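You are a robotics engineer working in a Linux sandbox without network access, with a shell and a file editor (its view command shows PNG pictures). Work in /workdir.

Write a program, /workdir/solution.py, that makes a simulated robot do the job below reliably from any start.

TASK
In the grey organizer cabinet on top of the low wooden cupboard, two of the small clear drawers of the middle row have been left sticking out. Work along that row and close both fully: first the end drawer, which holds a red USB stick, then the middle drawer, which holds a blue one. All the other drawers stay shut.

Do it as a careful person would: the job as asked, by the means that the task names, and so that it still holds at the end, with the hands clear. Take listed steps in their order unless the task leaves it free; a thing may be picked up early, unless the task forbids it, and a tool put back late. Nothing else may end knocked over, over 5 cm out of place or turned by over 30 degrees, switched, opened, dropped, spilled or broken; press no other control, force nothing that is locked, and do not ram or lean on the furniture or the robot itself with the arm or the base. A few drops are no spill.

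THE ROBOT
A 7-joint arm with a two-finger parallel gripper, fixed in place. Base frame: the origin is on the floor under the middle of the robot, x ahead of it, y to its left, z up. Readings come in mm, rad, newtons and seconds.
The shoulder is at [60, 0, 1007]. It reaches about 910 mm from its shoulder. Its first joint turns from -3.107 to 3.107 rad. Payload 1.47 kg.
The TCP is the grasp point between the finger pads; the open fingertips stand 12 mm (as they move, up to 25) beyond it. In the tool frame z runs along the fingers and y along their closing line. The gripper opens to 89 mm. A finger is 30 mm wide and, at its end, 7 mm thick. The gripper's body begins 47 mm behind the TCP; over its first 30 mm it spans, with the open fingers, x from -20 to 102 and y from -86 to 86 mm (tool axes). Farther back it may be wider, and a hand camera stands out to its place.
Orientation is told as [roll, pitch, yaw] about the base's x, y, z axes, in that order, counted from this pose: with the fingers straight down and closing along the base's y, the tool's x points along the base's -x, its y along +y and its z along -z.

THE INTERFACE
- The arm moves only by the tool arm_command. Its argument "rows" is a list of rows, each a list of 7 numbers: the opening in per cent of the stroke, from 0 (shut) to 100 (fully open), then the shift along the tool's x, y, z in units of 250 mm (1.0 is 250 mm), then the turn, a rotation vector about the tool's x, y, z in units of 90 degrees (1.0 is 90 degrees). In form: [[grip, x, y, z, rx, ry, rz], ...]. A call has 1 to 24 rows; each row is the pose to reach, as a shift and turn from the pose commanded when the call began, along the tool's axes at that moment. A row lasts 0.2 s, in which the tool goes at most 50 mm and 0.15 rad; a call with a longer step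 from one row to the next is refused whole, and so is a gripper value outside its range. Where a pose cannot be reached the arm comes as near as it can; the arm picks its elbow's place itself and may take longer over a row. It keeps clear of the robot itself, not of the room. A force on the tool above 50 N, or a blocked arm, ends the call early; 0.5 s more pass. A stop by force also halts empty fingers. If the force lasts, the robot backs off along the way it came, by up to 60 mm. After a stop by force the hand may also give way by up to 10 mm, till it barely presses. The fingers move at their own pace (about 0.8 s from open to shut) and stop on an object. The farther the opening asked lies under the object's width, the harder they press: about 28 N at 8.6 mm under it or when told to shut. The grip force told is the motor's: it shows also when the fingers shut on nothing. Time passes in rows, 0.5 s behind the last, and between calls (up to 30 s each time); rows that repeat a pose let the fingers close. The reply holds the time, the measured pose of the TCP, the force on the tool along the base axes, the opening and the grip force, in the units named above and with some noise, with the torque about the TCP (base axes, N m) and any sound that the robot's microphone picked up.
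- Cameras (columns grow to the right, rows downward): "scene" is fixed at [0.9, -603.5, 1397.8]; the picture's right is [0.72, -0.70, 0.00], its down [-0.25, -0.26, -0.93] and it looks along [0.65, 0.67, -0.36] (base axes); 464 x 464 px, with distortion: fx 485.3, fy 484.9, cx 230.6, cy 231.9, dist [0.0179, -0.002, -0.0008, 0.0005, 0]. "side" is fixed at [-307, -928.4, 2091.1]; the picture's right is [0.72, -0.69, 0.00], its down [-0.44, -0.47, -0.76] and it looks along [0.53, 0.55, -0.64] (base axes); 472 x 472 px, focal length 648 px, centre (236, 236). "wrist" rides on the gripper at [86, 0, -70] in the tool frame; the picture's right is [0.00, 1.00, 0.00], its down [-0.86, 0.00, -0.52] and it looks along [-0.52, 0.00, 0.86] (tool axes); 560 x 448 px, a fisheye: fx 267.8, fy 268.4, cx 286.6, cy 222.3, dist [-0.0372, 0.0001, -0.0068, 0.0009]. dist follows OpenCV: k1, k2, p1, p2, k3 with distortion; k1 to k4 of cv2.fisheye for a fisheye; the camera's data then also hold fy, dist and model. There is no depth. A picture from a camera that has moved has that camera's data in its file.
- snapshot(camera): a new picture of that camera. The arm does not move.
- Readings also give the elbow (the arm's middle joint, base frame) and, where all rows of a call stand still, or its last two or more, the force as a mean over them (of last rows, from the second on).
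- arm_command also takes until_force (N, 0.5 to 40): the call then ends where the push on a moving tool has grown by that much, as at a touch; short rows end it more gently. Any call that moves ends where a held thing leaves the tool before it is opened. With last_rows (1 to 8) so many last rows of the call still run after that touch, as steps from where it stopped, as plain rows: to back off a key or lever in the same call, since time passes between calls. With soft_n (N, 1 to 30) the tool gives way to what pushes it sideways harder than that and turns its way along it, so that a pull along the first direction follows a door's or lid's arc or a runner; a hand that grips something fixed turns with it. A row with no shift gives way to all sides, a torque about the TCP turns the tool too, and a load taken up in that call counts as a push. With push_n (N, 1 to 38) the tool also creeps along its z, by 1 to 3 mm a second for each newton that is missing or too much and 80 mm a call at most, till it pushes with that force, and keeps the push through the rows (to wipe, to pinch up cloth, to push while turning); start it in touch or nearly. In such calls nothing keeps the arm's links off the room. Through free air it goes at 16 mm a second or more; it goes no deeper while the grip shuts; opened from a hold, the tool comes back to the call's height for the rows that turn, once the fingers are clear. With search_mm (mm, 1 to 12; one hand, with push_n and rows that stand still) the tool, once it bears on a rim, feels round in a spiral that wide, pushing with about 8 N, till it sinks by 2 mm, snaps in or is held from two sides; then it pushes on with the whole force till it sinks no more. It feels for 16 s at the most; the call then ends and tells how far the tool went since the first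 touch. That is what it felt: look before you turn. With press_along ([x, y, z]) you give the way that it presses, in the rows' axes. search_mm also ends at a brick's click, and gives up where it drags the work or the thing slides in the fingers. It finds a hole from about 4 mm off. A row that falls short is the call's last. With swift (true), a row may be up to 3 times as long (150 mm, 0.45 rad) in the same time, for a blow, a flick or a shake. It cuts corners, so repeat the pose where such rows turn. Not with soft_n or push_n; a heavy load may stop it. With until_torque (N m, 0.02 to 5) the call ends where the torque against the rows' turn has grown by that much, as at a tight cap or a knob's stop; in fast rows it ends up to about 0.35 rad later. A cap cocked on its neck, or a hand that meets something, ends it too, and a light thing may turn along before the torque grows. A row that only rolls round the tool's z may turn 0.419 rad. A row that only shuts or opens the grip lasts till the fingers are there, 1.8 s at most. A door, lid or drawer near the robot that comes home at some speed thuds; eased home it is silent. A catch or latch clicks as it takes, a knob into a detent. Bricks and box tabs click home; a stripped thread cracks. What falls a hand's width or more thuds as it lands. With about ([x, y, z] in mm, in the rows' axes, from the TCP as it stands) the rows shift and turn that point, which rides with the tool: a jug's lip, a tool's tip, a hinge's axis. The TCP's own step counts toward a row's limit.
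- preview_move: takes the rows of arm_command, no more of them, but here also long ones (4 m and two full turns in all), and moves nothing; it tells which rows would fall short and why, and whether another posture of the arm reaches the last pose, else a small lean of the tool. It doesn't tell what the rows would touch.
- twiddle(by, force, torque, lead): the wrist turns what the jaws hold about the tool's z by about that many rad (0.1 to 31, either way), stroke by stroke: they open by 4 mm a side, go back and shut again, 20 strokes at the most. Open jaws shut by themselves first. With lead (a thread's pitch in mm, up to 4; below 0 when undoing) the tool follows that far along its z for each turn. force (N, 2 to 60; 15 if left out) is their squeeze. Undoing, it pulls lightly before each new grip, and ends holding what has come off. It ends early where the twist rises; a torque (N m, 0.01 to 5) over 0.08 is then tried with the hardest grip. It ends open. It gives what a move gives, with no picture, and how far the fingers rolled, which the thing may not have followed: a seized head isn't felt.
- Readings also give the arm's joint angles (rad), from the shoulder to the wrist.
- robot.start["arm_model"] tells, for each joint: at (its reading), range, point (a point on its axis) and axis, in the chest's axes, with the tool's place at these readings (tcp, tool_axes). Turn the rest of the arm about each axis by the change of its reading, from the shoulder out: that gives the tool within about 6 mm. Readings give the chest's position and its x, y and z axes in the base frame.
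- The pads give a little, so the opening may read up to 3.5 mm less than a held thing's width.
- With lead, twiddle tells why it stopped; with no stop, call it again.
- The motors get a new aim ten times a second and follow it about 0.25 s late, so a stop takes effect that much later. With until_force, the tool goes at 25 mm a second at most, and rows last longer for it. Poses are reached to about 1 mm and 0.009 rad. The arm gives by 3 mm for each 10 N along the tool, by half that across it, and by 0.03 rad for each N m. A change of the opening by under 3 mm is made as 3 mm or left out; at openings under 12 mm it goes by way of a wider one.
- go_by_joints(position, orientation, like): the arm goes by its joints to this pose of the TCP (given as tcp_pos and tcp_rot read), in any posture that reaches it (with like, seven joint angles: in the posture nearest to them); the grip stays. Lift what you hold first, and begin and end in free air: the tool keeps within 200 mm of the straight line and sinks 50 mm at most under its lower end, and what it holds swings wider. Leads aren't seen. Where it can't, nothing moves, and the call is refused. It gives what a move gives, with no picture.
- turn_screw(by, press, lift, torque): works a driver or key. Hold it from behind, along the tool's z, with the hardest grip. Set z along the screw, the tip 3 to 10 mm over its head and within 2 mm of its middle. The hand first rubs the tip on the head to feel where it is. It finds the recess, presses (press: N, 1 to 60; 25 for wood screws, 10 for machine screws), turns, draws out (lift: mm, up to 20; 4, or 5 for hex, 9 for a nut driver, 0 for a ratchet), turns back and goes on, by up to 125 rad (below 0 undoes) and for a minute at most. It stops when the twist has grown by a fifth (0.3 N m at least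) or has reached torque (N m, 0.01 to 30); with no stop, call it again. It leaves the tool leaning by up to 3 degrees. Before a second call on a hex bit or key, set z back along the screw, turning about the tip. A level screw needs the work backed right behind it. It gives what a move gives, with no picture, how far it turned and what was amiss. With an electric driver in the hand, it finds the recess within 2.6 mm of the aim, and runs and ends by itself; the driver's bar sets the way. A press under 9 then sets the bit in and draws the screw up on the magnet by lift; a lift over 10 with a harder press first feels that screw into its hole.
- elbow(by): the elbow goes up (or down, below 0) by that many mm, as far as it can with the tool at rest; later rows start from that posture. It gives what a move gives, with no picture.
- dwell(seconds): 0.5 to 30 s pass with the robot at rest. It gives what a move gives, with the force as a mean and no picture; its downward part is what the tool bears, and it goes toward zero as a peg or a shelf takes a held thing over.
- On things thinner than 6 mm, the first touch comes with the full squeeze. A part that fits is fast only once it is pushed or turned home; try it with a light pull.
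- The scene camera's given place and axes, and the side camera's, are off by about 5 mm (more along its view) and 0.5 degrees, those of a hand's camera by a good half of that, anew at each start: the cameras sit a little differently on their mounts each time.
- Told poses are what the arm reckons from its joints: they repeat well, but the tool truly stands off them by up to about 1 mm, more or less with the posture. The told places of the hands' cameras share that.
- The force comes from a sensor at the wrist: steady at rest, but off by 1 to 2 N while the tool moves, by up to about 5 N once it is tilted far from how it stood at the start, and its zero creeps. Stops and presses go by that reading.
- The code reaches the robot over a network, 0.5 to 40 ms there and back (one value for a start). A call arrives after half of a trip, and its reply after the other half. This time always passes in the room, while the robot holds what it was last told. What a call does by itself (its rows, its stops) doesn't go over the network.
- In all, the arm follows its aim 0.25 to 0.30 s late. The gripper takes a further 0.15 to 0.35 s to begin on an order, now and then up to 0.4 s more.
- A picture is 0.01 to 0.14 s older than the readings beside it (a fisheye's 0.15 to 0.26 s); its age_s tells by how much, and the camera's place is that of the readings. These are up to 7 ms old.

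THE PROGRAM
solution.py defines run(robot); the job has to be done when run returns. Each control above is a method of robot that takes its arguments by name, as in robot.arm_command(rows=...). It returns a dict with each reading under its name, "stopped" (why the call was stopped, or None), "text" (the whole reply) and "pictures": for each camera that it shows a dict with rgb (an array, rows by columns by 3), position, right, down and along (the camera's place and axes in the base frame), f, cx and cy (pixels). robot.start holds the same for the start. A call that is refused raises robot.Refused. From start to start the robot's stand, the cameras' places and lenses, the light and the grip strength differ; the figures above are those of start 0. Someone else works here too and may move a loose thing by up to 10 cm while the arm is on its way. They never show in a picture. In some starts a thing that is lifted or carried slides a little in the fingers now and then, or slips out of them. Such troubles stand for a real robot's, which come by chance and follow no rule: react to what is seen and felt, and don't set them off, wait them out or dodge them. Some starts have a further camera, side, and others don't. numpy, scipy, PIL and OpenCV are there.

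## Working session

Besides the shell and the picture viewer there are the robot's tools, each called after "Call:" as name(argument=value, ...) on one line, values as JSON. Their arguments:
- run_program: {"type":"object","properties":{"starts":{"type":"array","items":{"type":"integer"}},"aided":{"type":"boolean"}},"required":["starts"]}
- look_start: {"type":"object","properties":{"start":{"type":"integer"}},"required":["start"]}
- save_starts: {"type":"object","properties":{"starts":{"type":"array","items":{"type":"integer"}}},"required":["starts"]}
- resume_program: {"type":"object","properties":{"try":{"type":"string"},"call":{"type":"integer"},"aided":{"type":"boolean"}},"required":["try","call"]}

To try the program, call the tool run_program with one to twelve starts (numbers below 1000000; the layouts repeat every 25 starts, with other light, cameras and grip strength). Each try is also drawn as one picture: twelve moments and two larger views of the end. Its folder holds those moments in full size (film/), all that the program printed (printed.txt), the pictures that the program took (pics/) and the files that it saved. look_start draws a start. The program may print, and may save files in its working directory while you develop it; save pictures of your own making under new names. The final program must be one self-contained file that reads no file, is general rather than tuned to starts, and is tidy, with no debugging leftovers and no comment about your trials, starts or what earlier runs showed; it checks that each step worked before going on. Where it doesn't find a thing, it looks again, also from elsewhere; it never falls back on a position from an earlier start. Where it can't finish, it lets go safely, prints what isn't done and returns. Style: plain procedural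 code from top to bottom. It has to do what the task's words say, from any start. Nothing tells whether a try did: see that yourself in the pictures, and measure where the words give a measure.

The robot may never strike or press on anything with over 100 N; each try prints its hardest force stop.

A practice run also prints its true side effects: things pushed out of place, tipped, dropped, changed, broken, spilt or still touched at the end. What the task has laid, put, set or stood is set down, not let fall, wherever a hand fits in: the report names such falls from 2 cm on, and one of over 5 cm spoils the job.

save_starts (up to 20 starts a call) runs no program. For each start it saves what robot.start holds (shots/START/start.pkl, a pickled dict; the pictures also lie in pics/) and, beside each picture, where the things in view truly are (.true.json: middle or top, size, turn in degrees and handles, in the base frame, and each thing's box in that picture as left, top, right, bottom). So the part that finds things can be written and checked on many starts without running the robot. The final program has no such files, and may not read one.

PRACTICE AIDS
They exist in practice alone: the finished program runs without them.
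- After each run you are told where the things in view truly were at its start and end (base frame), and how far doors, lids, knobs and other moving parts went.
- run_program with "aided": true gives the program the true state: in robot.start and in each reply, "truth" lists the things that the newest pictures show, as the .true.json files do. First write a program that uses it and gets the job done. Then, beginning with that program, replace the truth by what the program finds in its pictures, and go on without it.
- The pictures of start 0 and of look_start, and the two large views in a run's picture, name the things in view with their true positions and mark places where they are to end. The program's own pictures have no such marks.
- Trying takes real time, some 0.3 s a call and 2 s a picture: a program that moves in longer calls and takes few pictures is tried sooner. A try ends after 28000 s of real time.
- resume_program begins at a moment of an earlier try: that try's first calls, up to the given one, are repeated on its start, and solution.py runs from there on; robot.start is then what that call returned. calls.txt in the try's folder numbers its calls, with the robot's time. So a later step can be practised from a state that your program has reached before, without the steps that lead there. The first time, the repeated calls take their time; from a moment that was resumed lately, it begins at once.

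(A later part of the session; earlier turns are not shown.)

View /workdir/runs/010_start41232/film.png

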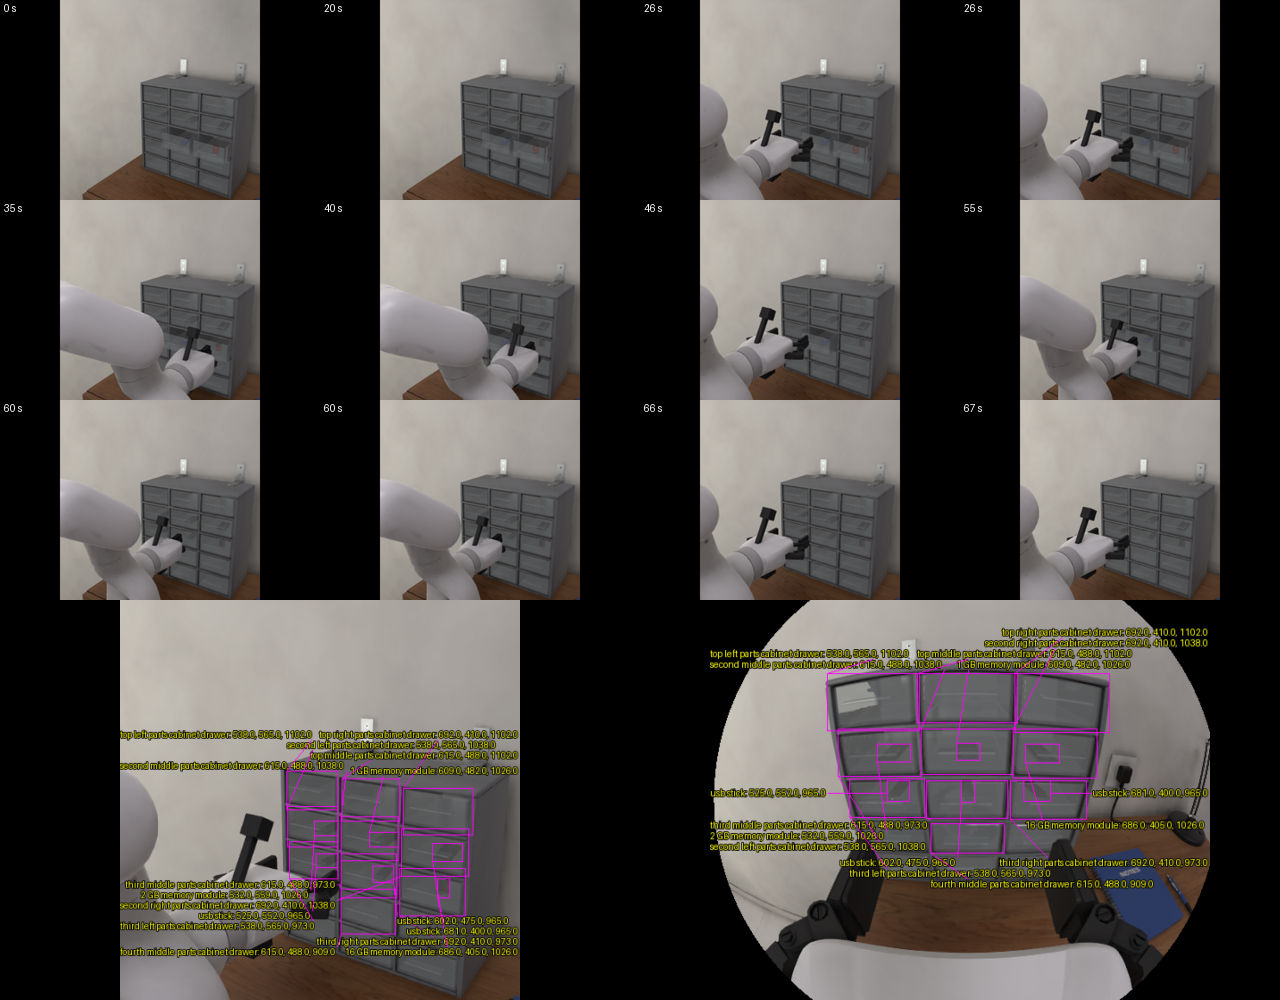

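Call:
run_program(starts=[6012,6038,6064,70015,70041,70067,800018,800044,800070,930021,930047,930074])

```text
start 6012: the program ran to its end; ended at 67 s after 24 calls; force stops 0; side effects: none; picture: runs/011_start6012/film.png
truly, at the start (base frame, mm): third right parts cabinet drawer middle [680.0, -300.0, 973.0], slid to 50.0 (shut 0.0, open 133.0); third middle parts cabinet drawer middle [680.0, -190.0, 973.0], slid to 50.0 (shut 0.0, open 133.0)
truly, at the end (base frame, mm): third right parts cabinet drawer middle [730.0, -300.0, 973.0], slid to -0.0 (shut 0.0, open 133.0); third middle parts cabinet drawer middle [730.0, -190.0, 973.0], slid to 0.0 (shut 0.0, open 133.0); 1 GB memory module middle [721.0, -190.0, 1026.0], turned -179.0 degrees; second middle parts cabinet drawer middle [730.0, -190.0, 1038.0], slid to 0.0 (shut 0.0, open 133.0); top middle parts cabinet drawer middle [730.0, -190.0, 1102.0], slid to 0.0 (shut 0.0, open 133.0); usb stick middle [717.0, -190.0, 965.0], turned -175.0 degrees; 2 GB memory module middle [721.0, -81.0, 1026.0], turned 177.0 degrees; 16 GB memory module middle [721.0, -300.0, 1026.0], turned -175.0 degrees; second left parts cabinet drawer middle [730.0, -81.0, 1038.0], slid to 0.0 (shut 0.0, open 133.0); usb stick middle [711.0, -81.0, 965.0], turned 170.0 degrees; top left parts cabinet drawer middle [730.0, -81.0, 1102.0], slid to 0.0 (shut 0.0, open 133.0); second right parts cabinet drawer middle [730.0, -300.0, 1038.0], slid to 0.0 (shut 0.0, open 133.0); top right parts cabinet drawer middle [730.0, -300.0, 1102.0], slid to 0.0 (shut 0.0, open 133.0); third left parts cabinet drawer middle [730.0, -81.0, 973.0], slid to 0.0 (shut 0.0, open 133.0); usb stick middle [719.0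, -300.0, 965.0], turned -160.0 degrees; fourth middle parts cabinet drawer middle [730.0, -190.0, 909.0], slid to 0.0 (shut 0.0, open 133.0)
truly, parts that move: third right parts cabinet drawer slides from 0 (shut) to 133 (open) mm: 50 at the start, -0 to 50 on the way, -0 at the end; third middle parts cabinet drawer slides from 0 (shut) to 133 (open) mm: 50 at the start, -0 to 50 on the way, 0 at the end; second middle parts cabinet drawer slides from 0 (shut) to 133 (open) mm: 0 at the start, 0 to 0 on the way, 0 at the end; top middle parts cabinet drawer slides from 0 (shut) to 133 (open) mm: 0 at the start, 0 to 0 on the way, 0 at the end; second right parts cabinet drawer slides from 0 (shut) to 133 (open) mm: 0 at the start, 0 to 0 on the way, 0 at the end; top right parts cabinet drawer slides from 0 (shut) to 133 (open) mm: 0 at the start, 0 to 0 on the way, 0 at the end; second left parts cabinet drawer slides from 0 (shut) to 133 (open) mm: 0 at the start, 0 to 0 on the way, 0 at the end; top left parts cabinet drawer slides from 0 (shut) to 133 (open) mm: 0 at the start, 0 to 0 on the way, 0 at the end
Shut: the end drawer with the red stick.
Shut: the middle drawer with the blue stick.

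start 6038: the program ran to its end; ended at 67 s after 24 calls; force stops 0; side effects: none; picture: runs/011_start6038/film.png
truly, at the start (base frame, mm): third right parts cabinet drawer middle [657.0, 375.0, 973.0], slid to 50.0 (shut 0.0, open 133.0); third middle parts cabinet drawer middle [580.0, 452.0, 973.0], slid to 50.0 (shut 0.0, open 133.0); top left parts cabinet drawer middle [538.0, 565.0, 1102.0], slid to 0.0 (shut 0.0, open 133.0); 2 GB memory module middle [532.0, 559.0, 1026.0], turned -138.0 degrees; second left parts cabinet drawer middle [538.0, 565.0, 1038.0], slid to 0.0 (shut 0.0, open 133.0); top middle parts cabinet drawer middle [615.0, 488.0, 1102.0], slid to 0.0 (shut 0.0, open 133.0); usb stick middle [567.0, 439.0, 965.0], turned -130.0 degrees; usb stick middle [525.0, 552.0, 965.0], turned -145.0 degrees; 1 GB memory module middle [609.0, 482.0, 1026.0], turned -134.0 degrees; second middle parts cabinet drawer middle [615.0, 488.0, 1038.0], slid to 0.0 (shut 0.0, open 133.0); third left parts cabinet drawer middle [538.0, 565.0, 973.0], slid to 0.0 (shut 0.0, open 133.0); top right parts cabinet drawer middle [692.0, 410.0, 1102.0], slid to 0.0 (shut 0.0, open 133.0); fourth left parts cabinet drawer middle [538.0, 565.0, 909.0], slid to 0.0 (shut 0.0, open 133.0)
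truly, at the end (base frame, mm): third right parts cabinet drawer middle [692.0, 410.0, 973.0], slid to -0.0 (shut 0.0, open 133.0); third middle parts cabinet drawer middle [615.0, 488.0, 973.0], slid to -0.0 (shut 0.0, open 133.0); 1 GB memory module middle [609.0, 482.0, 1026.0], turned -134.0 degrees; second middle parts cabinet drawer middle [615.0, 488.0, 1038.0], slid to 0.0 (shut 0.0, open 133.0); top middle parts cabinet drawer middle [615.0, 488.0, 1102.0], slid to 0.0 (shut 0.0, open 133.0); usb stick middle [608.0, 481.0, 965.0], turned -130.0 degrees; 16 GB memory module middle [686.0, 405.0, 1026.0], turned -130.0 degrees; 2 GB memory module middle [532.0, 559.0, 1026.0], turned -138.0 degrees; second right parts cabinet drawer middle [692.0, 410.0, 1038.0], slid to 0.0 (shut 0.0, open 133.0); second left parts cabinet drawer middle [538.0, 565.0, 1038.0], slid to 0.0 (shut 0.0, open 133.0); usb stick middle [525.0, 552.0, 965.0], turned -145.0 degrees; usb stick middle [682.0, 400.0, 965.0], turned -115.0 degrees; top right parts cabinet drawer middle [692.0, 410.0, 1102.0], slid to 0.0 (shut 0.0, open 133.0); top left parts cabinet drawer middle [538.0, 565.0, 1102.0], slid to 0.0 (shut 0.0, open 133.0); third left parts cabinet drawer middle [538.0, 565.0, 973.0], slid to 0.0 (shut 0.0, open 133.0); fourth middle parts cabinet drawer middle [615.0, 488.0, 909.0], slid to 0.0 (shut 0.0, open 133.0)
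truly, parts that move: third right parts cabinet drawer slides from 0 (shut) to 133 (open) mm: 50 at the start, -0 to 50 on the way, -0 at the end; third middle parts cabinet drawer slides from 0 (shut) to 133 (open) mm: 50 at the start, -0 to 50 on the way, -0 at the end; top left parts cabinet drawer slides from 0 (shut) to 133 (open) mm: 0 at the start, 0 to 0 on the way, 0 at the end; second left parts cabinet drawer slides from 0 (shut) to 133 (open) mm: 0 at the start, 0 to 0 on the way, 0 at the end; top middle parts cabinet drawer slides from 0 (shut) to 133 (open) mm: 0 at the start, 0 to 0 on the way, 0 at the end; second middle parts cabinet drawer slides from 0 (shut) to 133 (open) mm: 0 at the start, 0 to 0 on the way, 0 at the end; third left parts cabinet drawer slides from 0 (shut) to 133 (open) mm: 0 at the start, 0 to 0 on the way, 0 at the end; top right parts cabinet drawer slides from 0 (shut) to 133 (open) mm: 0 at the start, 0 to 0 on the way, 0 at the end
Shut: the end drawer with the red stick.
Shut: the middle drawer with the blue stick.

start 6064: the program ran to its end; ended at 65 s after 24 calls; force stops 0; side effects: none; picture: runs/011_start6064/film.png
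truly, at the start (base frame, mm): third right parts cabinet drawer middle [730.0, -150.0, 973.0], slid to 50.0 (shut 0.0, open 133.0); third middle parts cabinet drawer middle [730.0, -40.0, 973.0], slid to 50.0 (shut 0.0, open 133.0)
truly, at the end (base frame, mm): third right parts cabinet drawer middle [780.0, -150.0, 973.0], slid to -0.0 (shut 0.0, open 133.0); third middle parts cabinet drawer middle [780.0, -40.0, 973.0], slid to 0.0 (shut 0.0, open 133.0); 1 GB memory module middle [771.0, -40.0, 1026.0], turned -179.0 degrees; second middle parts cabinet drawer middle [780.0, -40.0, 1038.0], slid to 0.0 (shut 0.0, open 133.0); top middle parts cabinet drawer middle [780.0, -40.0, 1102.0], slid to 0.0 (shut 0.0, open 133.0); usb stick middle [765.0, -40.0, 965.0], turned -175.0 degrees; 2 GB memory module middle [772.0, 69.0, 1026.0], turned 177.0 degrees; 16 GB memory module middle [771.0, -150.0, 1026.0], turned -175.0 degrees; second left parts cabinet drawer middle [780.0, 69.0, 1038.0], slid to 0.0 (shut 0.0, open 133.0); usb stick middle [762.0, 69.0, 965.0], turned 170.0 degrees; second right parts cabinet drawer middle [780.0, -150.0, 1038.0], slid to 0.0 (shut 0.0, open 133.0); top left parts cabinet drawer middle [780.0, 69.0, 1102.0], slid to 0.0 (shut 0.0, open 133.0); top right parts cabinet drawer middle [780.0, -150.0, 1102.0], slid to 0.0 (shut 0.0, open 133.0); usb stick middle [765.0, -150.0, 965.0], turned -160.0 degrees; third left parts cabinet drawer middle [780.0, 69.0, 973.0], slid to 0.0 (shut 0.0, open 133.0); fourth middle parts cabinet drawer middle [780.0, -40.0, 909.0], slid to 0.0 (shut 0.0, open 133.0)
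truly, parts that move: third right parts cabinet drawer slides from 0 (shut) to 133 (open) mm: 50 at the start, -0 to 50 on the way, -0 at the end; third middle parts cabinet drawer slides from 0 (shut) to 133 (open) mm: 50 at the start, -0 to 50 on the way, 0 at the end; second middle parts cabinet drawer slides from 0 (shut) to 133 (open) mm: 0 at the start, 0 to 0 on the way, 0 at the end; top middle parts cabinet drawer slides from 0 (shut) to 133 (open) mm: 0 at the start, 0 to 0 on the way, 0 at the end; second left parts cabinet drawer slides from 0 (shut) to 133 (open) mm: 0 at the start, 0 to 0 on the way, 0 at the end; second right parts cabinet drawer slides from 0 (shut) to 133 (open) mm: 0 at the start, 0 to 0 on the way, 0 at the end; top left parts cabinet drawer slides from 0 (shut) to 133 (open) mm: 0 at the start, 0 to 0 on the way, 0 at the end; top right parts cabinet drawer slides from 0 (shut) to 133 (open) mm: 0 at the start, 0 to 0 on the way, 0 at the end
Shut: the end drawer with the red stick.
Shut: the middle drawer with the blue stick.

start 70015: the program ran to its end; ended at 64 s after 24 calls; force stops 0; side effects: none; picture: runs/011_start70015/film.png
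truly, at the start (base frame, mm): third right parts cabinet drawer middle [730.0, -150.0, 973.0], slid to 50.0 (shut 0.0, open 133.0); third middle parts cabinet drawer middle [730.0, -40.0, 973.0], slid to 50.0 (shut 0.0, open 133.0); usb stick middle [711.0, -150.0, 965.0], turned -160.0 degrees; top right parts cabinet drawer middle [780.0, -150.0, 1102.0], slid to 0.0 (shut 0.0, open 133.0); 16 GB memory module middle [771.0, -150.0, 1026.0], turned -175.0 degrees; second right parts cabinet drawer middle [780.0, -150.0, 1038.0], slid to 0.0 (shut 0.0, open 133.0); top middle parts cabinet drawer middle [780.0, -40.0, 1102.0], slid to 0.0 (shut 0.0, open 133.0); usb stick middle [711.0, -40.0, 965.0], turned -175.0 degrees; 1 GB memory module middle [771.0, -40.0, 1026.0], turned -179.0 degrees; second middle parts cabinet drawer middle [780.0, -40.0, 1038.0], slid to 0.0 (shut 0.0, open 133.0); top left parts cabinet drawer middle [780.0, 69.0, 1102.0], slid to 0.0 (shut 0.0, open 133.0); fourth right parts cabinet drawer middle [780.0, -150.0, 909.0], slid to 0.0 (shut 0.0, open 133.0); 2 GB memory module middle [772.0, 69.0, 1026.0], turned 177.0 degrees; second left parts cabinet drawer middle [780.0, 69.0, 1038.0], slid to 0.0 (shut 0.0, open 133.0); fourth middle parts cabinet drawer middle [780.0, -40.0, 909.0], slid to 0.0 (shut 0.0, open 133.0); usb stick middle [762.0, 69.0, 965.0], turned 170.0 degrees
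truly, at the end (base frame, mm): third right parts cabinet drawer middle [780.0, -150.0, 973.0], slid to 0.0 (shut 0.0, open 133.0); third middle parts cabinet drawer middle [780.0, -40.0, 973.0], slid to -0.0 (shut 0.0, open 133.0); 1 GB memory module middle [771.0, -40.0, 1026.0], turned -179.0 degrees; second middle parts cabinet drawer middle [780.0, -40.0, 1038.0], slid to 0.0 (shut 0.0, open 133.0); top middle parts cabinet drawer middle [780.0, -40.0, 1102.0], slid to 0.0 (shut 0.0, open 133.0); usb stick middle [769.0, -40.0, 965.0], turned -175.0 degrees; 16 GB memory module middle [771.0, -150.0, 1026.0], turned -175.0 degrees; 2 GB memory module middle [772.0, 69.0, 1026.0], turned 177.0 degrees; second right parts cabinet drawer middle [780.0, -150.0, 1038.0], slid to 0.0 (shut 0.0, open 133.0); second left parts cabinet drawer middle [780.0, 69.0, 1038.0], slid to 0.0 (shut 0.0, open 133.0); usb stick middle [762.0, 69.0, 965.0], turned 170.0 degrees; top right parts cabinet drawer middle [780.0, -150.0, 1102.0], slid to 0.0 (shut 0.0, open 133.0); top left parts cabinet drawer middle [780.0, 69.0, 1102.0], slid to 0.0 (shut 0.0, open 133.0); usb stick middle [770.0, -150.0, 965.0], turned -160.0 degrees; third left parts cabinet drawer middle [780.0, 69.0, 973.0], slid to 0.0 (shut 0.0, open 133.0); fourth middle parts cabinet drawer middle [780.0, -40.0, 909.0], slid to 0.0 (shut 0.0, open 133.0)
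truly, parts that move: third right parts cabinet drawer slides from 0 (shut) to 133 (open) mm: 50 at the start, -0 to 50 on the way, 0 at the end; third middle parts cabinet drawer slides from 0 (shut) to 133 (open) mm: 50 at the start, -0 to 50 on the way, -0 at the end; top right parts cabinet drawer slides from 0 (shut) to 133 (open) mm: 0 at the start, 0 to 0 on the way, 0 at the end; second right parts cabinet drawer slides from 0 (shut) to 133 (open) mm: 0 at the start, 0 to 0 on the way, 0 at the end; top middle parts cabinet drawer slides from 0 (shut) to 133 (open) mm: 0 at the start, 0 to 0 on the way, 0 at the end; second middle parts cabinet drawer slides from 0 (shut) to 133 (open) mm: 0 at the start, 0 to 0 on the way, 0 at the end; top left parts cabinet drawer slides from 0 (shut) to 133 (open) mm: 0 at the start, 0 to 0 on the way, 0 at the end; fourth right parts cabinet drawer slides from 0 (shut) to 133 (open) mm: 0 at the start, 0 to 0 on the way, 0 at the end
Shut: the end drawer with the red stick.
Shut: the middle drawer with the blue stick.

start 70041: the program ran to its end; ended at 65 s after 24 calls; force stops 0; side effects: none; picture: runs/011_start70041/film.png
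truly, at the start (base frame, mm): third right parts cabinet drawer middle [730.0, -150.0, 973.0], slid to 50.0 (shut 0.0, open 133.0); third middle parts cabinet drawer middle [730.0, -40.0, 973.0], slid to 50.0 (shut 0.0, open 133.0); top left parts cabinet drawer middle [780.0, 69.0, 1102.0], slid to 0.0 (shut 0.0, open 133.0); top middle parts cabinet drawer middle [780.0, -40.0, 1102.0], slid to 0.0 (shut 0.0, open 133.0); usb stick middle [711.0, -40.0, 965.0], turned -175.0 degrees; 2 GB memory module middle [772.0, 69.0, 1026.0], turned 177.0 degrees; second left parts cabinet drawer middle [780.0, 69.0, 1038.0], slid to 0.0 (shut 0.0, open 133.0); 1 GB memory module middle [771.0, -40.0, 1026.0], turned -179.0 degrees; second middle parts cabinet drawer middle [780.0, -40.0, 1038.0], slid to 0.0 (shut 0.0, open 133.0)
truly, at the end (base frame, mm): third right parts cabinet drawer middle [780.0, -150.0, 973.0], slid to 0.0 (shut 0.0, open 133.0); third middle parts cabinet drawer middle [780.0, -40.0, 973.0], slid to 0.0 (shut 0.0, open 133.0); 1 GB memory module middle [771.0, -40.0, 1026.0], turned -179.0 degrees; second middle parts cabinet drawer middle [780.0, -40.0, 1038.0], slid to 0.0 (shut 0.0, open 133.0); top middle parts cabinet drawer middle [780.0, -40.0, 1102.0], slid to 0.0 (shut 0.0, open 133.0); usb stick middle [766.0, -40.0, 965.0], turned -175.0 degrees; 16 GB memory module middle [771.0, -150.0, 1026.0], turned -175.0 degrees; 2 GB memory module middle [772.0, 69.0, 1026.0], turned 177.0 degrees; second right parts cabinet drawer middle [780.0, -150.0, 1038.0], slid to 0.0 (shut 0.0, open 133.0); second left parts cabinet drawer middle [780.0, 69.0, 1038.0], slid to 0.0 (shut 0.0, open 133.0); usb stick middle [762.0, 69.0, 965.0],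 turned 170.0 degrees; top right parts cabinet drawer middle [780.0, -150.0, 1102.0], slid to 0.0 (shut 0.0, open 133.0); top left parts cabinet drawer middle [780.0, 69.0, 1102.0], slid to 0.0 (shut 0.0, open 133.0); usb stick middle [770.0, -150.0, 965.0], turned -159.0 degrees; third left parts cabinet drawer middle [780.0, 69.0, 973.0], slid to 0.0 (shut 0.0, open 133.0); fourth middle parts cabinet drawer middle [780.0, -40.0, 909.0], slid to 0.0 (shut 0.0, open 133.0)
truly, parts that move: third right parts cabinet drawer slides from 0 (shut) to 133 (open) mm: 50 at the start, -0 to 50 on the way, 0 at the end; third middle parts cabinet drawer slides from 0 (shut) to 133 (open) mm: 50 at the start, -0 to 50 on the way, 0 at the end; top left parts cabinet drawer slides from 0 (shut) to 133 (open) mm: 0 at the start, 0 to 0 on the way, 0 at the end; top middle parts cabinet drawer slides from 0 (shut) to 133 (open) mm: 0 at the start, 0 to 0 on the way, 0 at the end; second left parts cabinet drawer slides from 0 (shut) to 133 (open) mm: 0 at the start, 0 to 0 on the way, 0 at the end; second middle parts cabinet drawer slides from 0 (shut) to 133 (open) mm: 0 at the start, 0 to 0 on the way, 0 at the end; second right parts cabinet drawer slides from 0 (shut) to 133 (open) mm: 0 at the start, 0 to 0 on the way, 0 at the end; third left parts cabinet drawer slides from 0 (shut) to 133 (open) mm: 0 at the start, 0 to 0 on the way, 0 at the end
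Shut: the end drawer with the red stick.
Shut: the middle drawer with the blue stick.

start 70067: the program ran to its end; ended at 64 s after 24 calls; force stops 0; side effects: none; picture: runs/011_start70067/film.png
truly, at the start (base frame, mm): third right parts cabinet drawer middle [730.0, -150.0, 973.0], slid to 50.0 (shut 0.0, open 133.0); third middle parts cabinet drawer middle [730.0, -40.0, 973.0], slid to 50.0 (shut 0.0, open 133.0)
truly, at the end (base frame, mm): third right parts cabinet drawer middle [780.0, -150.0, 973.0], slid to -0.0 (shut 0.0, open 133.0); third middle parts cabinet drawer middle [780.0, -40.0, 973.0], slid to -0.0 (shut 0.0, open 133.0); 1 GB memory module middle [771.0, -40.0, 1026.0], turned -179.0 degrees; second middle parts cabinet drawer middle [780.0, -40.0, 1038.0], slid to 0.0 (shut 0.0, open 133.0); top middle parts cabinet drawer middle [780.0, -40.0, 1102.0], slid to 0.0 (shut 0.0, open 133.0); usb stick middle [768.0, -40.0, 965.0], turned -175.0 degrees; 2 GB memory module middle [772.0, 69.0, 1026.0], turned 177.0 degrees; second left parts cabinet drawer middle [780.0, 69.0, 1038.0], slid to 0.0 (shut 0.0, open 133.0); 16 GB memory module middle [771.0, -150.0, 1026.0], turned -175.0 degrees; usb stick middle [762.0, 69.0, 965.0], turned 170.0 degrees; top left parts cabinet drawer middle [780.0, 69.0, 1102.0], slid to 0.0 (shut 0.0, open 133.0); second right parts cabinet drawer middle [780.0, -150.0, 1038.0], slid to 0.0 (shut 0.0, open 133.0); top right parts cabinet drawer middle [780.0, -150.0, 1102.0], slid to 0.0 (shut 0.0, open 133.0); third left parts cabinet drawer middle [780.0, 69.0, 973.0], slid to 0.0 (shut 0.0, open 133.0); usb stick middle [767.0, -150.0, 965.0], turned -161.0 degrees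; fourth middle parts cabinet drawer middle [780.0, -40.0, 909.0], slid to 0.0 (shut 0.0, open 133.0)
truly, parts that move: third right parts cabinet drawer slides from 0 (shut) to 133 (open) mm: 50 at the start, -0 to 50 on the way, -0 at the end; third middle parts cabinet drawer slides from 0 (shut) to 133 (open) mm: 50 at the start, -0 to 50 on the way, -0 at the end; second middle parts cabinet drawer slides from 0 (shut) to 133 (open) mm: 0 at the start, 0 to 0 on the way, 0 at the end; top middle parts cabinet drawer slides from 0 (shut) to 133 (open) mm: 0 at the start, 0 to 0 on the way, 0 at the end; second left parts cabinet drawer slides from 0 (shut) to 133 (open) mm: 0 at the start, 0 to 0 on the way, 0 at the end; second right parts cabinet drawer slides from 0 (shut) to 133 (open) mm: 0 at the start, 0 to 0 on the way, 0 at the end; top left parts cabinet drawer slides from 0 (shut) to 133 (open) mm: 0 at the start, 0 to 0 on the way, 0 at the end; top right parts cabinet drawer slides from 0 (shut) to 133 (open) mm: 0 at the start, 0 to 0 on the way, 0 at the end
Shut: the end drawer with the red stick.
Shut: the middle drawer with the blue stick.

start 800018: the program ran to its end; ended at 67 s after 24 calls; force stops 0; side effects: none; picture: runs/011_start800018/film.png
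truly, at the start (base frame, mm): third right parts cabinet drawer middle [730.0, -150.0, 973.0], slid to 50.0 (shut 0.0, open 133.0); third middle parts cabinet drawer middle [730.0, -40.0, 973.0], slid to 50.0 (shut 0.0, open 133.0)
truly, at the end (base frame, mm): third right parts cabinet drawer middle [780.0, -150.0, 973.0], slid to -0.0 (shut 0.0, open 133.0); third middle parts cabinet drawer middle [780.0, -40.0, 973.0], slid to -0.0 (shut 0.0, open 133.0); 1 GB memory module middle [771.0, -40.0, 1026.0], turned -179.0 degrees; second middle parts cabinet drawer middle [780.0, -40.0, 1038.0], slid to 0.0 (shut 0.0, open 133.0); top middle parts cabinet drawer middle [780.0, -40.0, 1102.0], slid to 0.0 (shut 0.0, open 133.0); usb stick middle [765.0, -40.0, 965.0], turned -175.0 degrees; 2 GB memory module middle [772.0, 69.0, 1026.0], turned 177.0 degrees; 16 GB memory module middle [771.0, -150.0, 1026.0], turned -175.0 degrees; second left parts cabinet drawer middle [780.0, 69.0, 1038.0], slid to 0.0 (shut 0.0, open 133.0); second right parts cabinet drawer middle [780.0, -150.0, 1038.0], slid to 0.0 (shut 0.0, open 133.0); usb stick middle [762.0, 69.0, 965.0], turned 170.0 degrees; top left parts cabinet drawer middle [780.0, 69.0, 1102.0], slid to 0.0 (shut 0.0, open 133.0); top right parts cabinet drawer middle [780.0, -150.0, 1102.0], slid to 0.0 (shut 0.0, open 133.0); usb stick middle [766.0, -150.0, 965.0], turned -160.0 degrees; third left parts cabinet drawer middle [780.0, 69.0, 973.0], slid to 0.0 (shut 0.0, open 133.0); fourth middle parts cabinet drawer middle [780.0, -40.0, 909.0], slid to 0.0 (shut 0.0, open 133.0)
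truly, parts that move: third right parts cabinet drawer slides from 0 (shut) to 133 (open) mm: 50 at the start, -0 to 50 on the way, -0 at the end; third middle parts cabinet drawer slides from 0 (shut) to 133 (open) mm: 50 at the start, -0 to 50 on the way, -0 at the end; second middle parts cabinet drawer slides from 0 (shut) to 133 (open) mm: 0 at the start, 0 to 0 on the way, 0 at the end; top middle parts cabinet drawer slides from 0 (shut) to 133 (open) mm: 0 at the start, 0 to 0 on the way, 0 at the end; second left parts cabinet drawer slides from 0 (shut) to 133 (open) mm: 0 at the start, 0 to 0 on the way, 0 at the end; second right parts cabinet drawer slides from 0 (shut) to 133 (open) mm: 0 at the start, 0 to 0 on the way, 0 at the end; top left parts cabinet drawer slides from 0 (shut) to 133 (open) mm: 0 at the start, 0 to 0 on the way, 0 at the end; top right parts cabinet drawer slides from 0 (shut) to 133 (open) mm: 0 at the start, 0 to 0 on the way, 0 at the end
Shut: the end drawer with the red stick.
Shut: the middle drawer with the blue stick.

start 800044: the program ran to its end; ended at 64 s after 24 calls; force stops 0; side effects: none; picture: runs/011_start800044/film.png
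truly, at the start (base frame, mm): third right parts cabinet drawer middle [730.0, -150.0, 973.0], slid to 50.0 (shut 0.0, open 133.0); third middle parts cabinet drawer middle [730.0, -40.0, 973.0], slid to 50.0 (shut 0.0, open 133.0); top left parts cabinet drawer middle [780.0, 69.0, 1102.0], slid to 0.0 (shut 0.0, open 133.0); 2 GB memory module middle [772.0, 69.0, 1026.0], turned 177.0 degrees; second left parts cabinet drawer middle [780.0, 69.0, 1038.0], slid to 0.0 (shut 0.0, open 133.0); usb stick middle [762.0, 69.0, 965.0], turned 170.0 degrees
truly, at the end (base frame, mm): third right parts cabinet drawer middle [780.0, -150.0, 973.0], slid to -0.0 (shut 0.0, open 133.0); third middle parts cabinet drawer middle [780.0, -40.0, 973.0], slid to 0.0 (shut 0.0, open 133.0); 1 GB memory module middle [771.0, -40.0, 1026.0], turned -179.0 degrees; second middle parts cabinet drawer middle [780.0, -40.0, 1038.0], slid to 0.0 (shut 0.0, open 133.0); usb stick middle [763.0, -40.0, 965.0], turned -175.0 degrees; top middle parts cabinet drawer middle [780.0, -40.0, 1102.0], slid to 0.0 (shut 0.0, open 133.0); 2 GB memory module middle [772.0, 69.0, 1026.0], turned 177.0 degrees; usb stick middle [762.0, 69.0, 965.0], turned 170.0 degrees; second left parts cabinet drawer middle [780.0, 69.0, 1038.0], slid to 0.0 (shut 0.0, open 133.0); 16 GB memory module middle [771.0, -150.0, 1026.0], turned -175.0 degrees; top left parts cabinet drawer middle [780.0, 69.0, 1102.0], slid to 0.0 (shut 0.0, open 133.0); third left parts cabinet drawer middle [780.0, 69.0, 973.0], slid to 0.0 (shut 0.0, open 133.0); second right parts cabinet drawer middle [780.0, -150.0, 1038.0], slid to 0.0 (shut 0.0, open 133.0); top right parts cabinet drawer middle [780.0, -150.0, 1102.0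], slid to 0.0 (shut 0.0, open 133.0); usb stick middle [769.0, -150.0, 965.0], turned -160.0 degrees; fourth middle parts cabinet drawer middle [780.0, -40.0, 909.0], slid to 0.0 (shut 0.0, open 133.0)
truly, parts that move: third right parts cabinet drawer slides from 0 (shut) to 133 (open) mm: 50 at the start, -0 to 50 on the way, -0 at the end; third middle parts cabinet drawer slides from 0 (shut) to 133 (open) mm: 50 at the start, -0 to 50 on the way, 0 at the end; top left parts cabinet drawer slides from 0 (shut) to 133 (open) mm: 0 at the start, 0 to 0 on the way, 0 at the end; second left parts cabinet drawer slides from 0 (shut) to 133 (open) mm: 0 at the start, 0 to 0 on the way, 0 at the end; second middle parts cabinet drawer slides from 0 (shut) to 133 (open) mm: 0 at the start, 0 to 0 on the way, 0 at the end; top middle parts cabinet drawer slides from 0 (shut) to 133 (open) mm: 0 at the start, 0 to 0 on the way, 0 at the end; second right parts cabinet drawer slides from 0 (shut) to 133 (open) mm: 0 at the start, 0 to 0 on the way, 0 at the end; top right parts cabinet drawer slides from 0 (shut) to 133 (open) mm: 0 at the start, 0 to 0 on the way, 0 at the end
Shut: the end drawer with the red stick.
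Shut: the middle drawer with the blue stick.

start 800070: the program ran to its end; ended at 65 s after 24 calls; force stops 0; side effects: none; picture: runs/011_start800070/film.png
truly, at the start (base frame, mm): third right parts cabinet drawer middle [730.0, -150.0, 973.0], slid to 50.0 (shut 0.0, open 133.0); third middle parts cabinet drawer middle [730.0, -40.0, 973.0], slid to 50.0 (shut 0.0, open 133.0); usb stick middle [711.0, -150.0, 965.0], turned -160.0 degrees; top right parts cabinet drawer middle [780.0, -150.0, 1102.0], slid to 0.0 (shut 0.0, open 133.0); usb stick middle [711.0, -40.0, 965.0], turned -175.0 degrees; 16 GB memory module middle [771.0, -150.0, 1026.0], turned -175.0 degrees; top middle parts cabinet drawer middle [780.0, -40.0, 1102.0], slid to 0.0 (shut 0.0, open 133.0); second right parts cabinet drawer middle [780.0, -150.0, 1038.0], slid to 0.0 (shut 0.0, open 133.0); 1 GB memory module middle [771.0, -40.0, 1026.0], turned -179.0 degrees
truly, at the end (base frame, mm): third right parts cabinet drawer middle [780.0, -150.0, 973.0], slid to 0.0 (shut 0.0, open 133.0); third middle parts cabinet drawer middle [780.0, -40.0, 973.0], slid to -0.0 (shut 0.0, open 133.0); 1 GB memory module middle [771.0, -40.0, 1026.0], turned -179.0 degrees; second middle parts cabinet drawer middle [780.0, -40.0, 1038.0], slid to 0.0 (shut 0.0, open 133.0); usb stick middle [762.0, -40.0, 965.0], turned -175.0 degrees; top middle parts cabinet drawer middle [780.0, -40.0, 1102.0], slid to 0.0 (shut 0.0, open 133.0); 2 GB memory module middle [772.0, 69.0, 1026.0], turned 177.0 degrees; 16 GB memory module middle [771.0, -150.0, 1026.0], turned -175.0 degrees; second left parts cabinet drawer middle [780.0, 69.0, 1038.0], slid to 0.0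 (shut 0.0, open 133.0); second right parts cabinet drawer middle [780.0, -150.0, 1038.0], slid to 0.0 (shut 0.0, open 133.0); usb stick middle [762.0, 69.0, 965.0], turned 170.0 degrees; top left parts cabinet drawer middle [780.0, 69.0, 1102.0], slid to 0.0 (shut 0.0, open 133.0); top right parts cabinet drawer middle [780.0, -150.0, 1102.0], slid to 0.0 (shut 0.0, open 133.0); usb stick middle [770.0, -150.0, 965.0], turned -160.0 degrees; third left parts cabinet drawer middle [780.0, 69.0, 973.0], slid to 0.0 (shut 0.0, open 133.0); fourth middle parts cabinet drawer middle [780.0, -40.0, 909.0], slid to 0.0 (shut 0.0, open 133.0)
truly, parts that move: third right parts cabinet drawer slides from 0 (shut) to 133 (open) mm: 50 at the start, -0 to 50 on the way, 0 at the end; third middle parts cabinet drawer slides from 0 (shut) to 133 (open) mm: 50 at the start, -0 to 50 on the way, -0 at the end; top right parts cabinet drawer slides from 0 (shut) to 133 (open) mm: 0 at the start, 0 to 0 on the way, 0 at the end; top middle parts cabinet drawer slides from 0 (shut) to 133 (open) mm: 0 at the start, 0 to 0 on the way, 0 at the end; second right parts cabinet drawer slides from 0 (shut) to 133 (open) mm: 0 at the start, 0 to 0 on the way, 0 at the end; second middle parts cabinet drawer slides from 0 (shut) to 133 (open) mm: 0 at the start, 0 to 0 on the way, 0 at the end; second left parts cabinet drawer slides from 0 (shut) to 133 (open) mm: 0 at the start, 0 to 0 on the way, 0 at the end; top left parts cabinet drawer slides from 0 (shut) to 133 (open) mm: 0 at the start, 0 to 0 on the way, 0 at the end
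Shut: the end drawer with the red stick.
Shut: the middle drawer with the blue stick.

start 930021: the program ran to its end; ended at 66 s after 24 calls; force stops 0; side effects: none; picture: runs/011_start930021/film.png
truly, at the start (base frame, mm): third right parts cabinet drawer middle [730.0, -150.0, 973.0], slid to 50.0 (shut 0.0, open 133.0); third middle parts cabinet drawer middle [730.0, -40.0, 973.0], slid to 50.0 (shut 0.0, open 133.0); top right parts cabinet drawer middle [780.0, -150.0, 1102.0], slid to 0.0 (shut 0.0, open 133.0); usb stick middle [711.0, -150.0, 965.0], turned -160.0 degrees; 16 GB memory module middle [771.0, -150.0, 1026.0], turned -175.0 degrees; second right parts cabinet drawer middle [780.0, -150.0, 1038.0], slid to 0.0 (shut 0.0, open 133.0); top middle parts cabinet drawer middle [780.0, -40.0, 1102.0], slid to 0.0 (shut 0.0, open 133.0); usb stick middle [711.0, -40.0, 965.0], turned -175.0 degrees
truly, at the end (base frame, mm): third right parts cabinet drawer middle [780.0, -150.0, 973.0], slid to -0.0 (shut 0.0, open 133.0); third middle parts cabinet drawer middle [780.0, -40.0, 973.0], slid to -0.0 (shut 0.0, open 133.0); 1 GB memory module middle [771.0, -40.0, 1026.0], turned -179.0 degrees; second middle parts cabinet drawer middle [780.0, -40.0, 1038.0], slid to 0.0 (shut 0.0, open 133.0); top middle parts cabinet drawer middle [780.0, -40.0, 1102.0], slid to 0.0 (shut 0.0, open 133.0); usb stick middle [765.0, -40.0, 965.0], turned -175.0 degrees; 16 GB memory module middle [771.0, -150.0, 1026.0], turned -175.0 degrees; 2 GB memory module middle [772.0, 69.0, 1026.0], turned 177.0 degrees; second right parts cabinet drawer middle [780.0, -150.0, 1038.0], slid to 0.0 (shut 0.0, open 133.0); second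 left parts cabinet drawer middle [780.0, 69.0, 1038.0], slid to 0.0 (shut 0.0, open 133.0); usb stick middle [762.0, 69.0, 965.0], turned 170.0 degrees; top right parts cabinet drawer middle [780.0, -150.0, 1102.0], slid to 0.0 (shut 0.0, open 133.0); top left parts cabinet drawer middle [780.0, 69.0, 1102.0], slid to 0.0 (shut 0.0, open 133.0); usb stick middle [769.0, -150.0, 965.0], turned -160.0 degrees; third left parts cabinet drawer middle [780.0, 69.0, 973.0], slid to 0.0 (shut 0.0, open 133.0); fourth middle parts cabinet drawer middle [780.0, -40.0, 909.0], slid to 0.0 (shut 0.0, open 133.0)
truly, parts that move: third right parts cabinet drawer slides from 0 (shut) to 133 (open) mm: 50 at the start, -0 to 50 on the way, -0 at the end; third middle parts cabinet drawer slides from 0 (shut) to 133 (open) mm: 50 at the start, -0 to 50 on the way, -0 at the end; top right parts cabinet drawer slides from 0 (shut) to 133 (open) mm: 0 at the start, 0 to 0 on the way, 0 at the end; second right parts cabinet drawer slides from 0 (shut) to 133 (open) mm: 0 at the start, 0 to 0 on the way, 0 at the end; top middle parts cabinet drawer slides from 0 (shut) to 133 (open) mm: 0 at the start, 0 to 0 on the way, 0 at the end; second middle parts cabinet drawer slides from 0 (shut) to 133 (open) mm: 0 at the start, 0 to 0 on the way, 0 at the end; second left parts cabinet drawer slides from 0 (shut) to 133 (open) mm: 0 at the start, 0 to 0 on the way, 0 at the end; top left parts cabinet drawer slides from 0 (shut) to 133 (open) mm: 0 at the start, 0 to 0 on the way, 0 at the end
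Shut: the end drawer with the red stick.
Shut: the middle drawer with the blue stick.

start 930047: the program ran to its end; ended at 67 s after 24 calls; force stops 0; side effects: none; picture: runs/011_start930047/film.png
truly, at the start (base frame, mm): third right parts cabinet drawer middle [730.0, -150.0, 973.0], slid to 50.0 (shut 0.0, open 133.0); third middle parts cabinet drawer middle [730.0, -40.0, 973.0], slid to 50.0 (shut 0.0, open 133.0); top left parts cabinet drawer middle [780.0, 69.0, 1102.0], slid to 0.0 (shut 0.0, open 133.0); usb stick middle [711.0, -40.0, 965.0], turned -175.0 degrees; 2 GB memory module middle [772.0, 69.0, 1026.0], turned 177.0 degrees; second left parts cabinet drawer middle [780.0, 69.0, 1038.0], slid to 0.0 (shut 0.0, open 133.0); top middle parts cabinet drawer middle [780.0, -40.0, 1102.0], slid to 0.0 (shut 0.0, open 133.0); usb stick middle [762.0, 69.0, 965.0], turned 170.0 degrees; 1 GB memory module middle [771.0, -40.0, 1026.0], turned -179.0 degrees; second middle parts cabinet drawer middle [780.0, -40.0, 1038.0], slid to 0.0 (shut 0.0, open 133.0); third left parts cabinet drawer middle [780.0, 69.0, 973.0], slid to 0.0 (shut 0.0, open 133.0)
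truly, at the end (base frame, mm): third right parts cabinet drawer middle [780.0, -150.0, 973.0], slid to 0.0 (shut 0.0, open 133.0); third middle parts cabinet drawer middle [780.0, -40.0, 973.0], slid to -0.0 (shut 0.0, open 133.0); 1 GB memory module middle [771.0, -40.0, 1026.0], turned -179.0 degrees; second middle parts cabinet drawer middle [780.0, -40.0, 1038.0], slid to 0.0 (shut 0.0, open 133.0); usb stick middle [763.0, -40.0, 965.0], turned -175.0 degrees; top middle parts cabinet drawer middle [780.0, -40.0, 1102.0], slid to 0.0 (shut 0.0, open 133.0); 2 GB memory module middle [772.0, 69.0, 1026.0], turned 177.0 degrees; 16 GB memory module middle [771.0, -150.0, 1026.0], turned -175.0 degrees; second left parts cabinet drawer middle [780.0, 69.0, 1038.0], slid to 0.0 (shut 0.0, open 133.0); usb stick middle [762.0, 69.0, 965.0], turned 170.0 degrees; second right parts cabinet drawer middle [780.0, -150.0, 1038.0], slid to 0.0 (shut 0.0, open 133.0); top left parts cabinet drawer middle [780.0, 69.0, 1102.0], slid to 0.0 (shut 0.0, open 133.0); top right parts cabinet drawer middle [780.0, -150.0, 1102.0], slid to 0.0 (shut 0.0, open 133.0); usb stick middle [768.0, -150.0, 965.0], turned -160.0 degrees; third left parts cabinet drawer middle [780.0, 69.0, 973.0], slid to 0.0 (shut 0.0, open 133.0); fourth middle parts cabinet drawer middle [780.0, -40.0, 909.0], slid to 0.0 (shut 0.0, open 133.0)
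truly, parts that move: third right parts cabinet drawer slides from 0 (shut) to 133 (open) mm: 50 at the start, -0 to 50 on the way, 0 at the end; third middle parts cabinet drawer slides from 0 (shut) to 133 (open) mm: 50 at the start, -0 to 50 on the way, -0 at the end; top left parts cabinet drawer slides from 0 (shut) to 133 (open) mm: 0 at the start, 0 to 0 on the way, 0 at the end; second left parts cabinet drawer slides from 0 (shut) to 133 (open) mm: 0 at the start, 0 to 0 on the way, 0 at the end; top middle parts cabinet drawer slides from 0 (shut) to 133 (open) mm: 0 at the start, 0 to 0 on the way, 0 at the end; second middle parts cabinet drawer slides from 0 (shut) to 133 (open) mm: 0 at the start, 0 to 0 on the way, 0 at the end; third left parts cabinet drawer slides from 0 (shut) to 133 (open) mm: 0 at the start, 0 to 0 on the way, 0 at the end; second right parts cabinet drawer slides from 0 (shut) to 133 (open) mm: 0 at the start, 0 to 0 on the way, 0 at the end
Shut: the end drawer with the red stick.
Shut: the middle drawer with the blue stick.

start 930074: the program ran to its end; ended at 66 s after 24 calls; force stops 0; side effects: none; picture: runs/011_start930074/film.png
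truly, at the start (base frame, mm): third right parts cabinet drawer middle [730.0, -149.0, 973.0], slid to 50.0 (shut 0.0, open 133.0); third middle parts cabinet drawer middle [730.0, -40.0, 973.0], slid to 50.0 (shut 0.0, open 133.0)
truly, at the end (base frame, mm): third right parts cabinet drawer middle [780.0, -149.0, 973.0], slid to 0.0 (shut 0.0, open 133.0); third middle parts cabinet drawer middle [780.0, -40.0, 973.0], slid to 0.0 (shut 0.0, open 133.0); 1 GB memory module middle [771.0, -40.0, 1026.0], turned -179.0 degrees; second middle parts cabinet drawer middle [780.0, -40.0, 1038.0], slid to 0.0 (shut 0.0, open 133.0); top middle parts cabinet drawer middle [780.0, -40.0, 1102.0], slid to 0.0 (shut 0.0, open 133.0); usb stick middle [767.0, -40.0, 965.0], turned -175.0 degrees; 2 GB memory module middle [771.0, 69.0, 1026.0], turned 177.0 degrees; 16 GB memory module middle [772.0, -149.0, 1026.0], turned -175.0 degrees; second left parts cabinet drawer middle [780.0, 69.0, 1038.0], slid to 0.0 (shut 0.0, open 133.0); usb stick middle [761.0, 69.0, 965.0], turned 170.0 degrees; second right parts cabinet drawer middle [780.0, -149.0, 1038.0], slid to 0.0 (shut 0.0, open 133.0); top left parts cabinet drawer middle [780.0, 69.0, 1102.0], slid to 0.0 (shut 0.0, open 133.0); usb stick middle [763.0, -149.0, 965.0], turned -160.0 degrees; top right parts cabinet drawer middle [780.0, -149.0, 1102.0], slid to 0.0 (shut 0.0, open 133.0); third left parts cabinet drawer middle [780.0, 69.0, 973.0], slid to 0.0 (shut 0.0, open 133.0); fourth middle parts cabinet drawer middle [780.0, -40.0, 909.0], slid to 0.0 (shut 0.0, open 133.0)
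truly, parts that move: third right parts cabinet drawer slides from 0 (shut) to 133 (open) mm: 50 at the start, -0 to 50 on the way, 0 at the end; third middle parts cabinet drawer slides from 0 (shut) to 133 (open) mm: 50 at the start, -0 to 50 on the way, 0 at the end; second middle parts cabinet drawer slides from 0 (shut) to 133 (open) mm: 0 at the start, 0 to 0 on the way, 0 at the end; top middle parts cabinet drawer slides from 0 (shut) to 133 (open) mm: 0 at the start, 0 to 0 on the way, 0 at the end; second left parts cabinet drawer slides from 0 (shut) to 133 (open) mm: 0 at the start, 0 to 0 on the way, 0 at the end; second right parts cabinet drawer slides from 0 (shut) to 133 (open) mm: 0 at the start, 0 to 0 on the way, 0 at the end; top left parts cabinet drawer slides from 0 (shut) to 133 (open) mm: 0 at the start, 0 to 0 on the way, 0 at the end; top right parts cabinet drawer slides from 0 (shut) to 133 (open) mm: 0 at the start, 0 to 0 on the way, 0 at the end
Shut: the end drawer with the red stick.
Shut: the middle drawer with the blue stick.
```

```bash
cd /workdir && OMP_NUM_THREADS=1 python3 dev_eval.py 'runs/011_*'; md5sum solution.py runs/011_start930074/solution.py runs/010_start2000/solution.py; grep -nE "open\(|truth|pickle|imread|imwrite|temporary" solution.py; echo checked
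```

```text
view depth right up yaw score | redL blue redR | barL barM barR   n= 12
0 mean [-6.77 -1.87  2.68 -0.06  0.44  0.03  0.22  0.41  0.33  0.06  0.04]
0 min  [-13.21  -5.38  -1.98  -2.35   0.4    0.02   0.17   0.28   0.21   0.02   0.03]
0 max  [0.92 1.31 6.41 0.91 0.48 0.03 0.26 0.47 0.52 0.08 0.06]
1 mean [-4.83 -2.15  2.32 -0.03  0.47  0.03  0.22  0.03  0.36  0.05  0.38]
1 min  [-9.27 -6.32 -4.27 -2.57  0.44  0.01  0.2   0.03  0.28  0.01  0.28]
1 max  [1.68 1.27 5.63 1.97 0.49 0.04 0.25 0.04 0.49 0.08 0.42]
2 mean [-4.69 -2.06  2.06 -0.13  0.51  0.02  0.01  0.03  0.32  0.31  0.35]
2 min  [-9.8  -5.01 -2.96 -2.09  0.48  0.02  0.    0.02  0.2   0.21  0.25]
2 max  [1.83 1.   6.37 0.75 0.54 0.04 0.02 0.04 0.4  0.38 0.46]
03f13892f64c8e39f96cda90388a7c42  solution.py
03f13892f64c8e39f96cda90388a7c42  runs/011_start930074/solution.py
03f13892f64c8e39f96cda90388a7c42  runs/010_start2000/solution.py
checked
```

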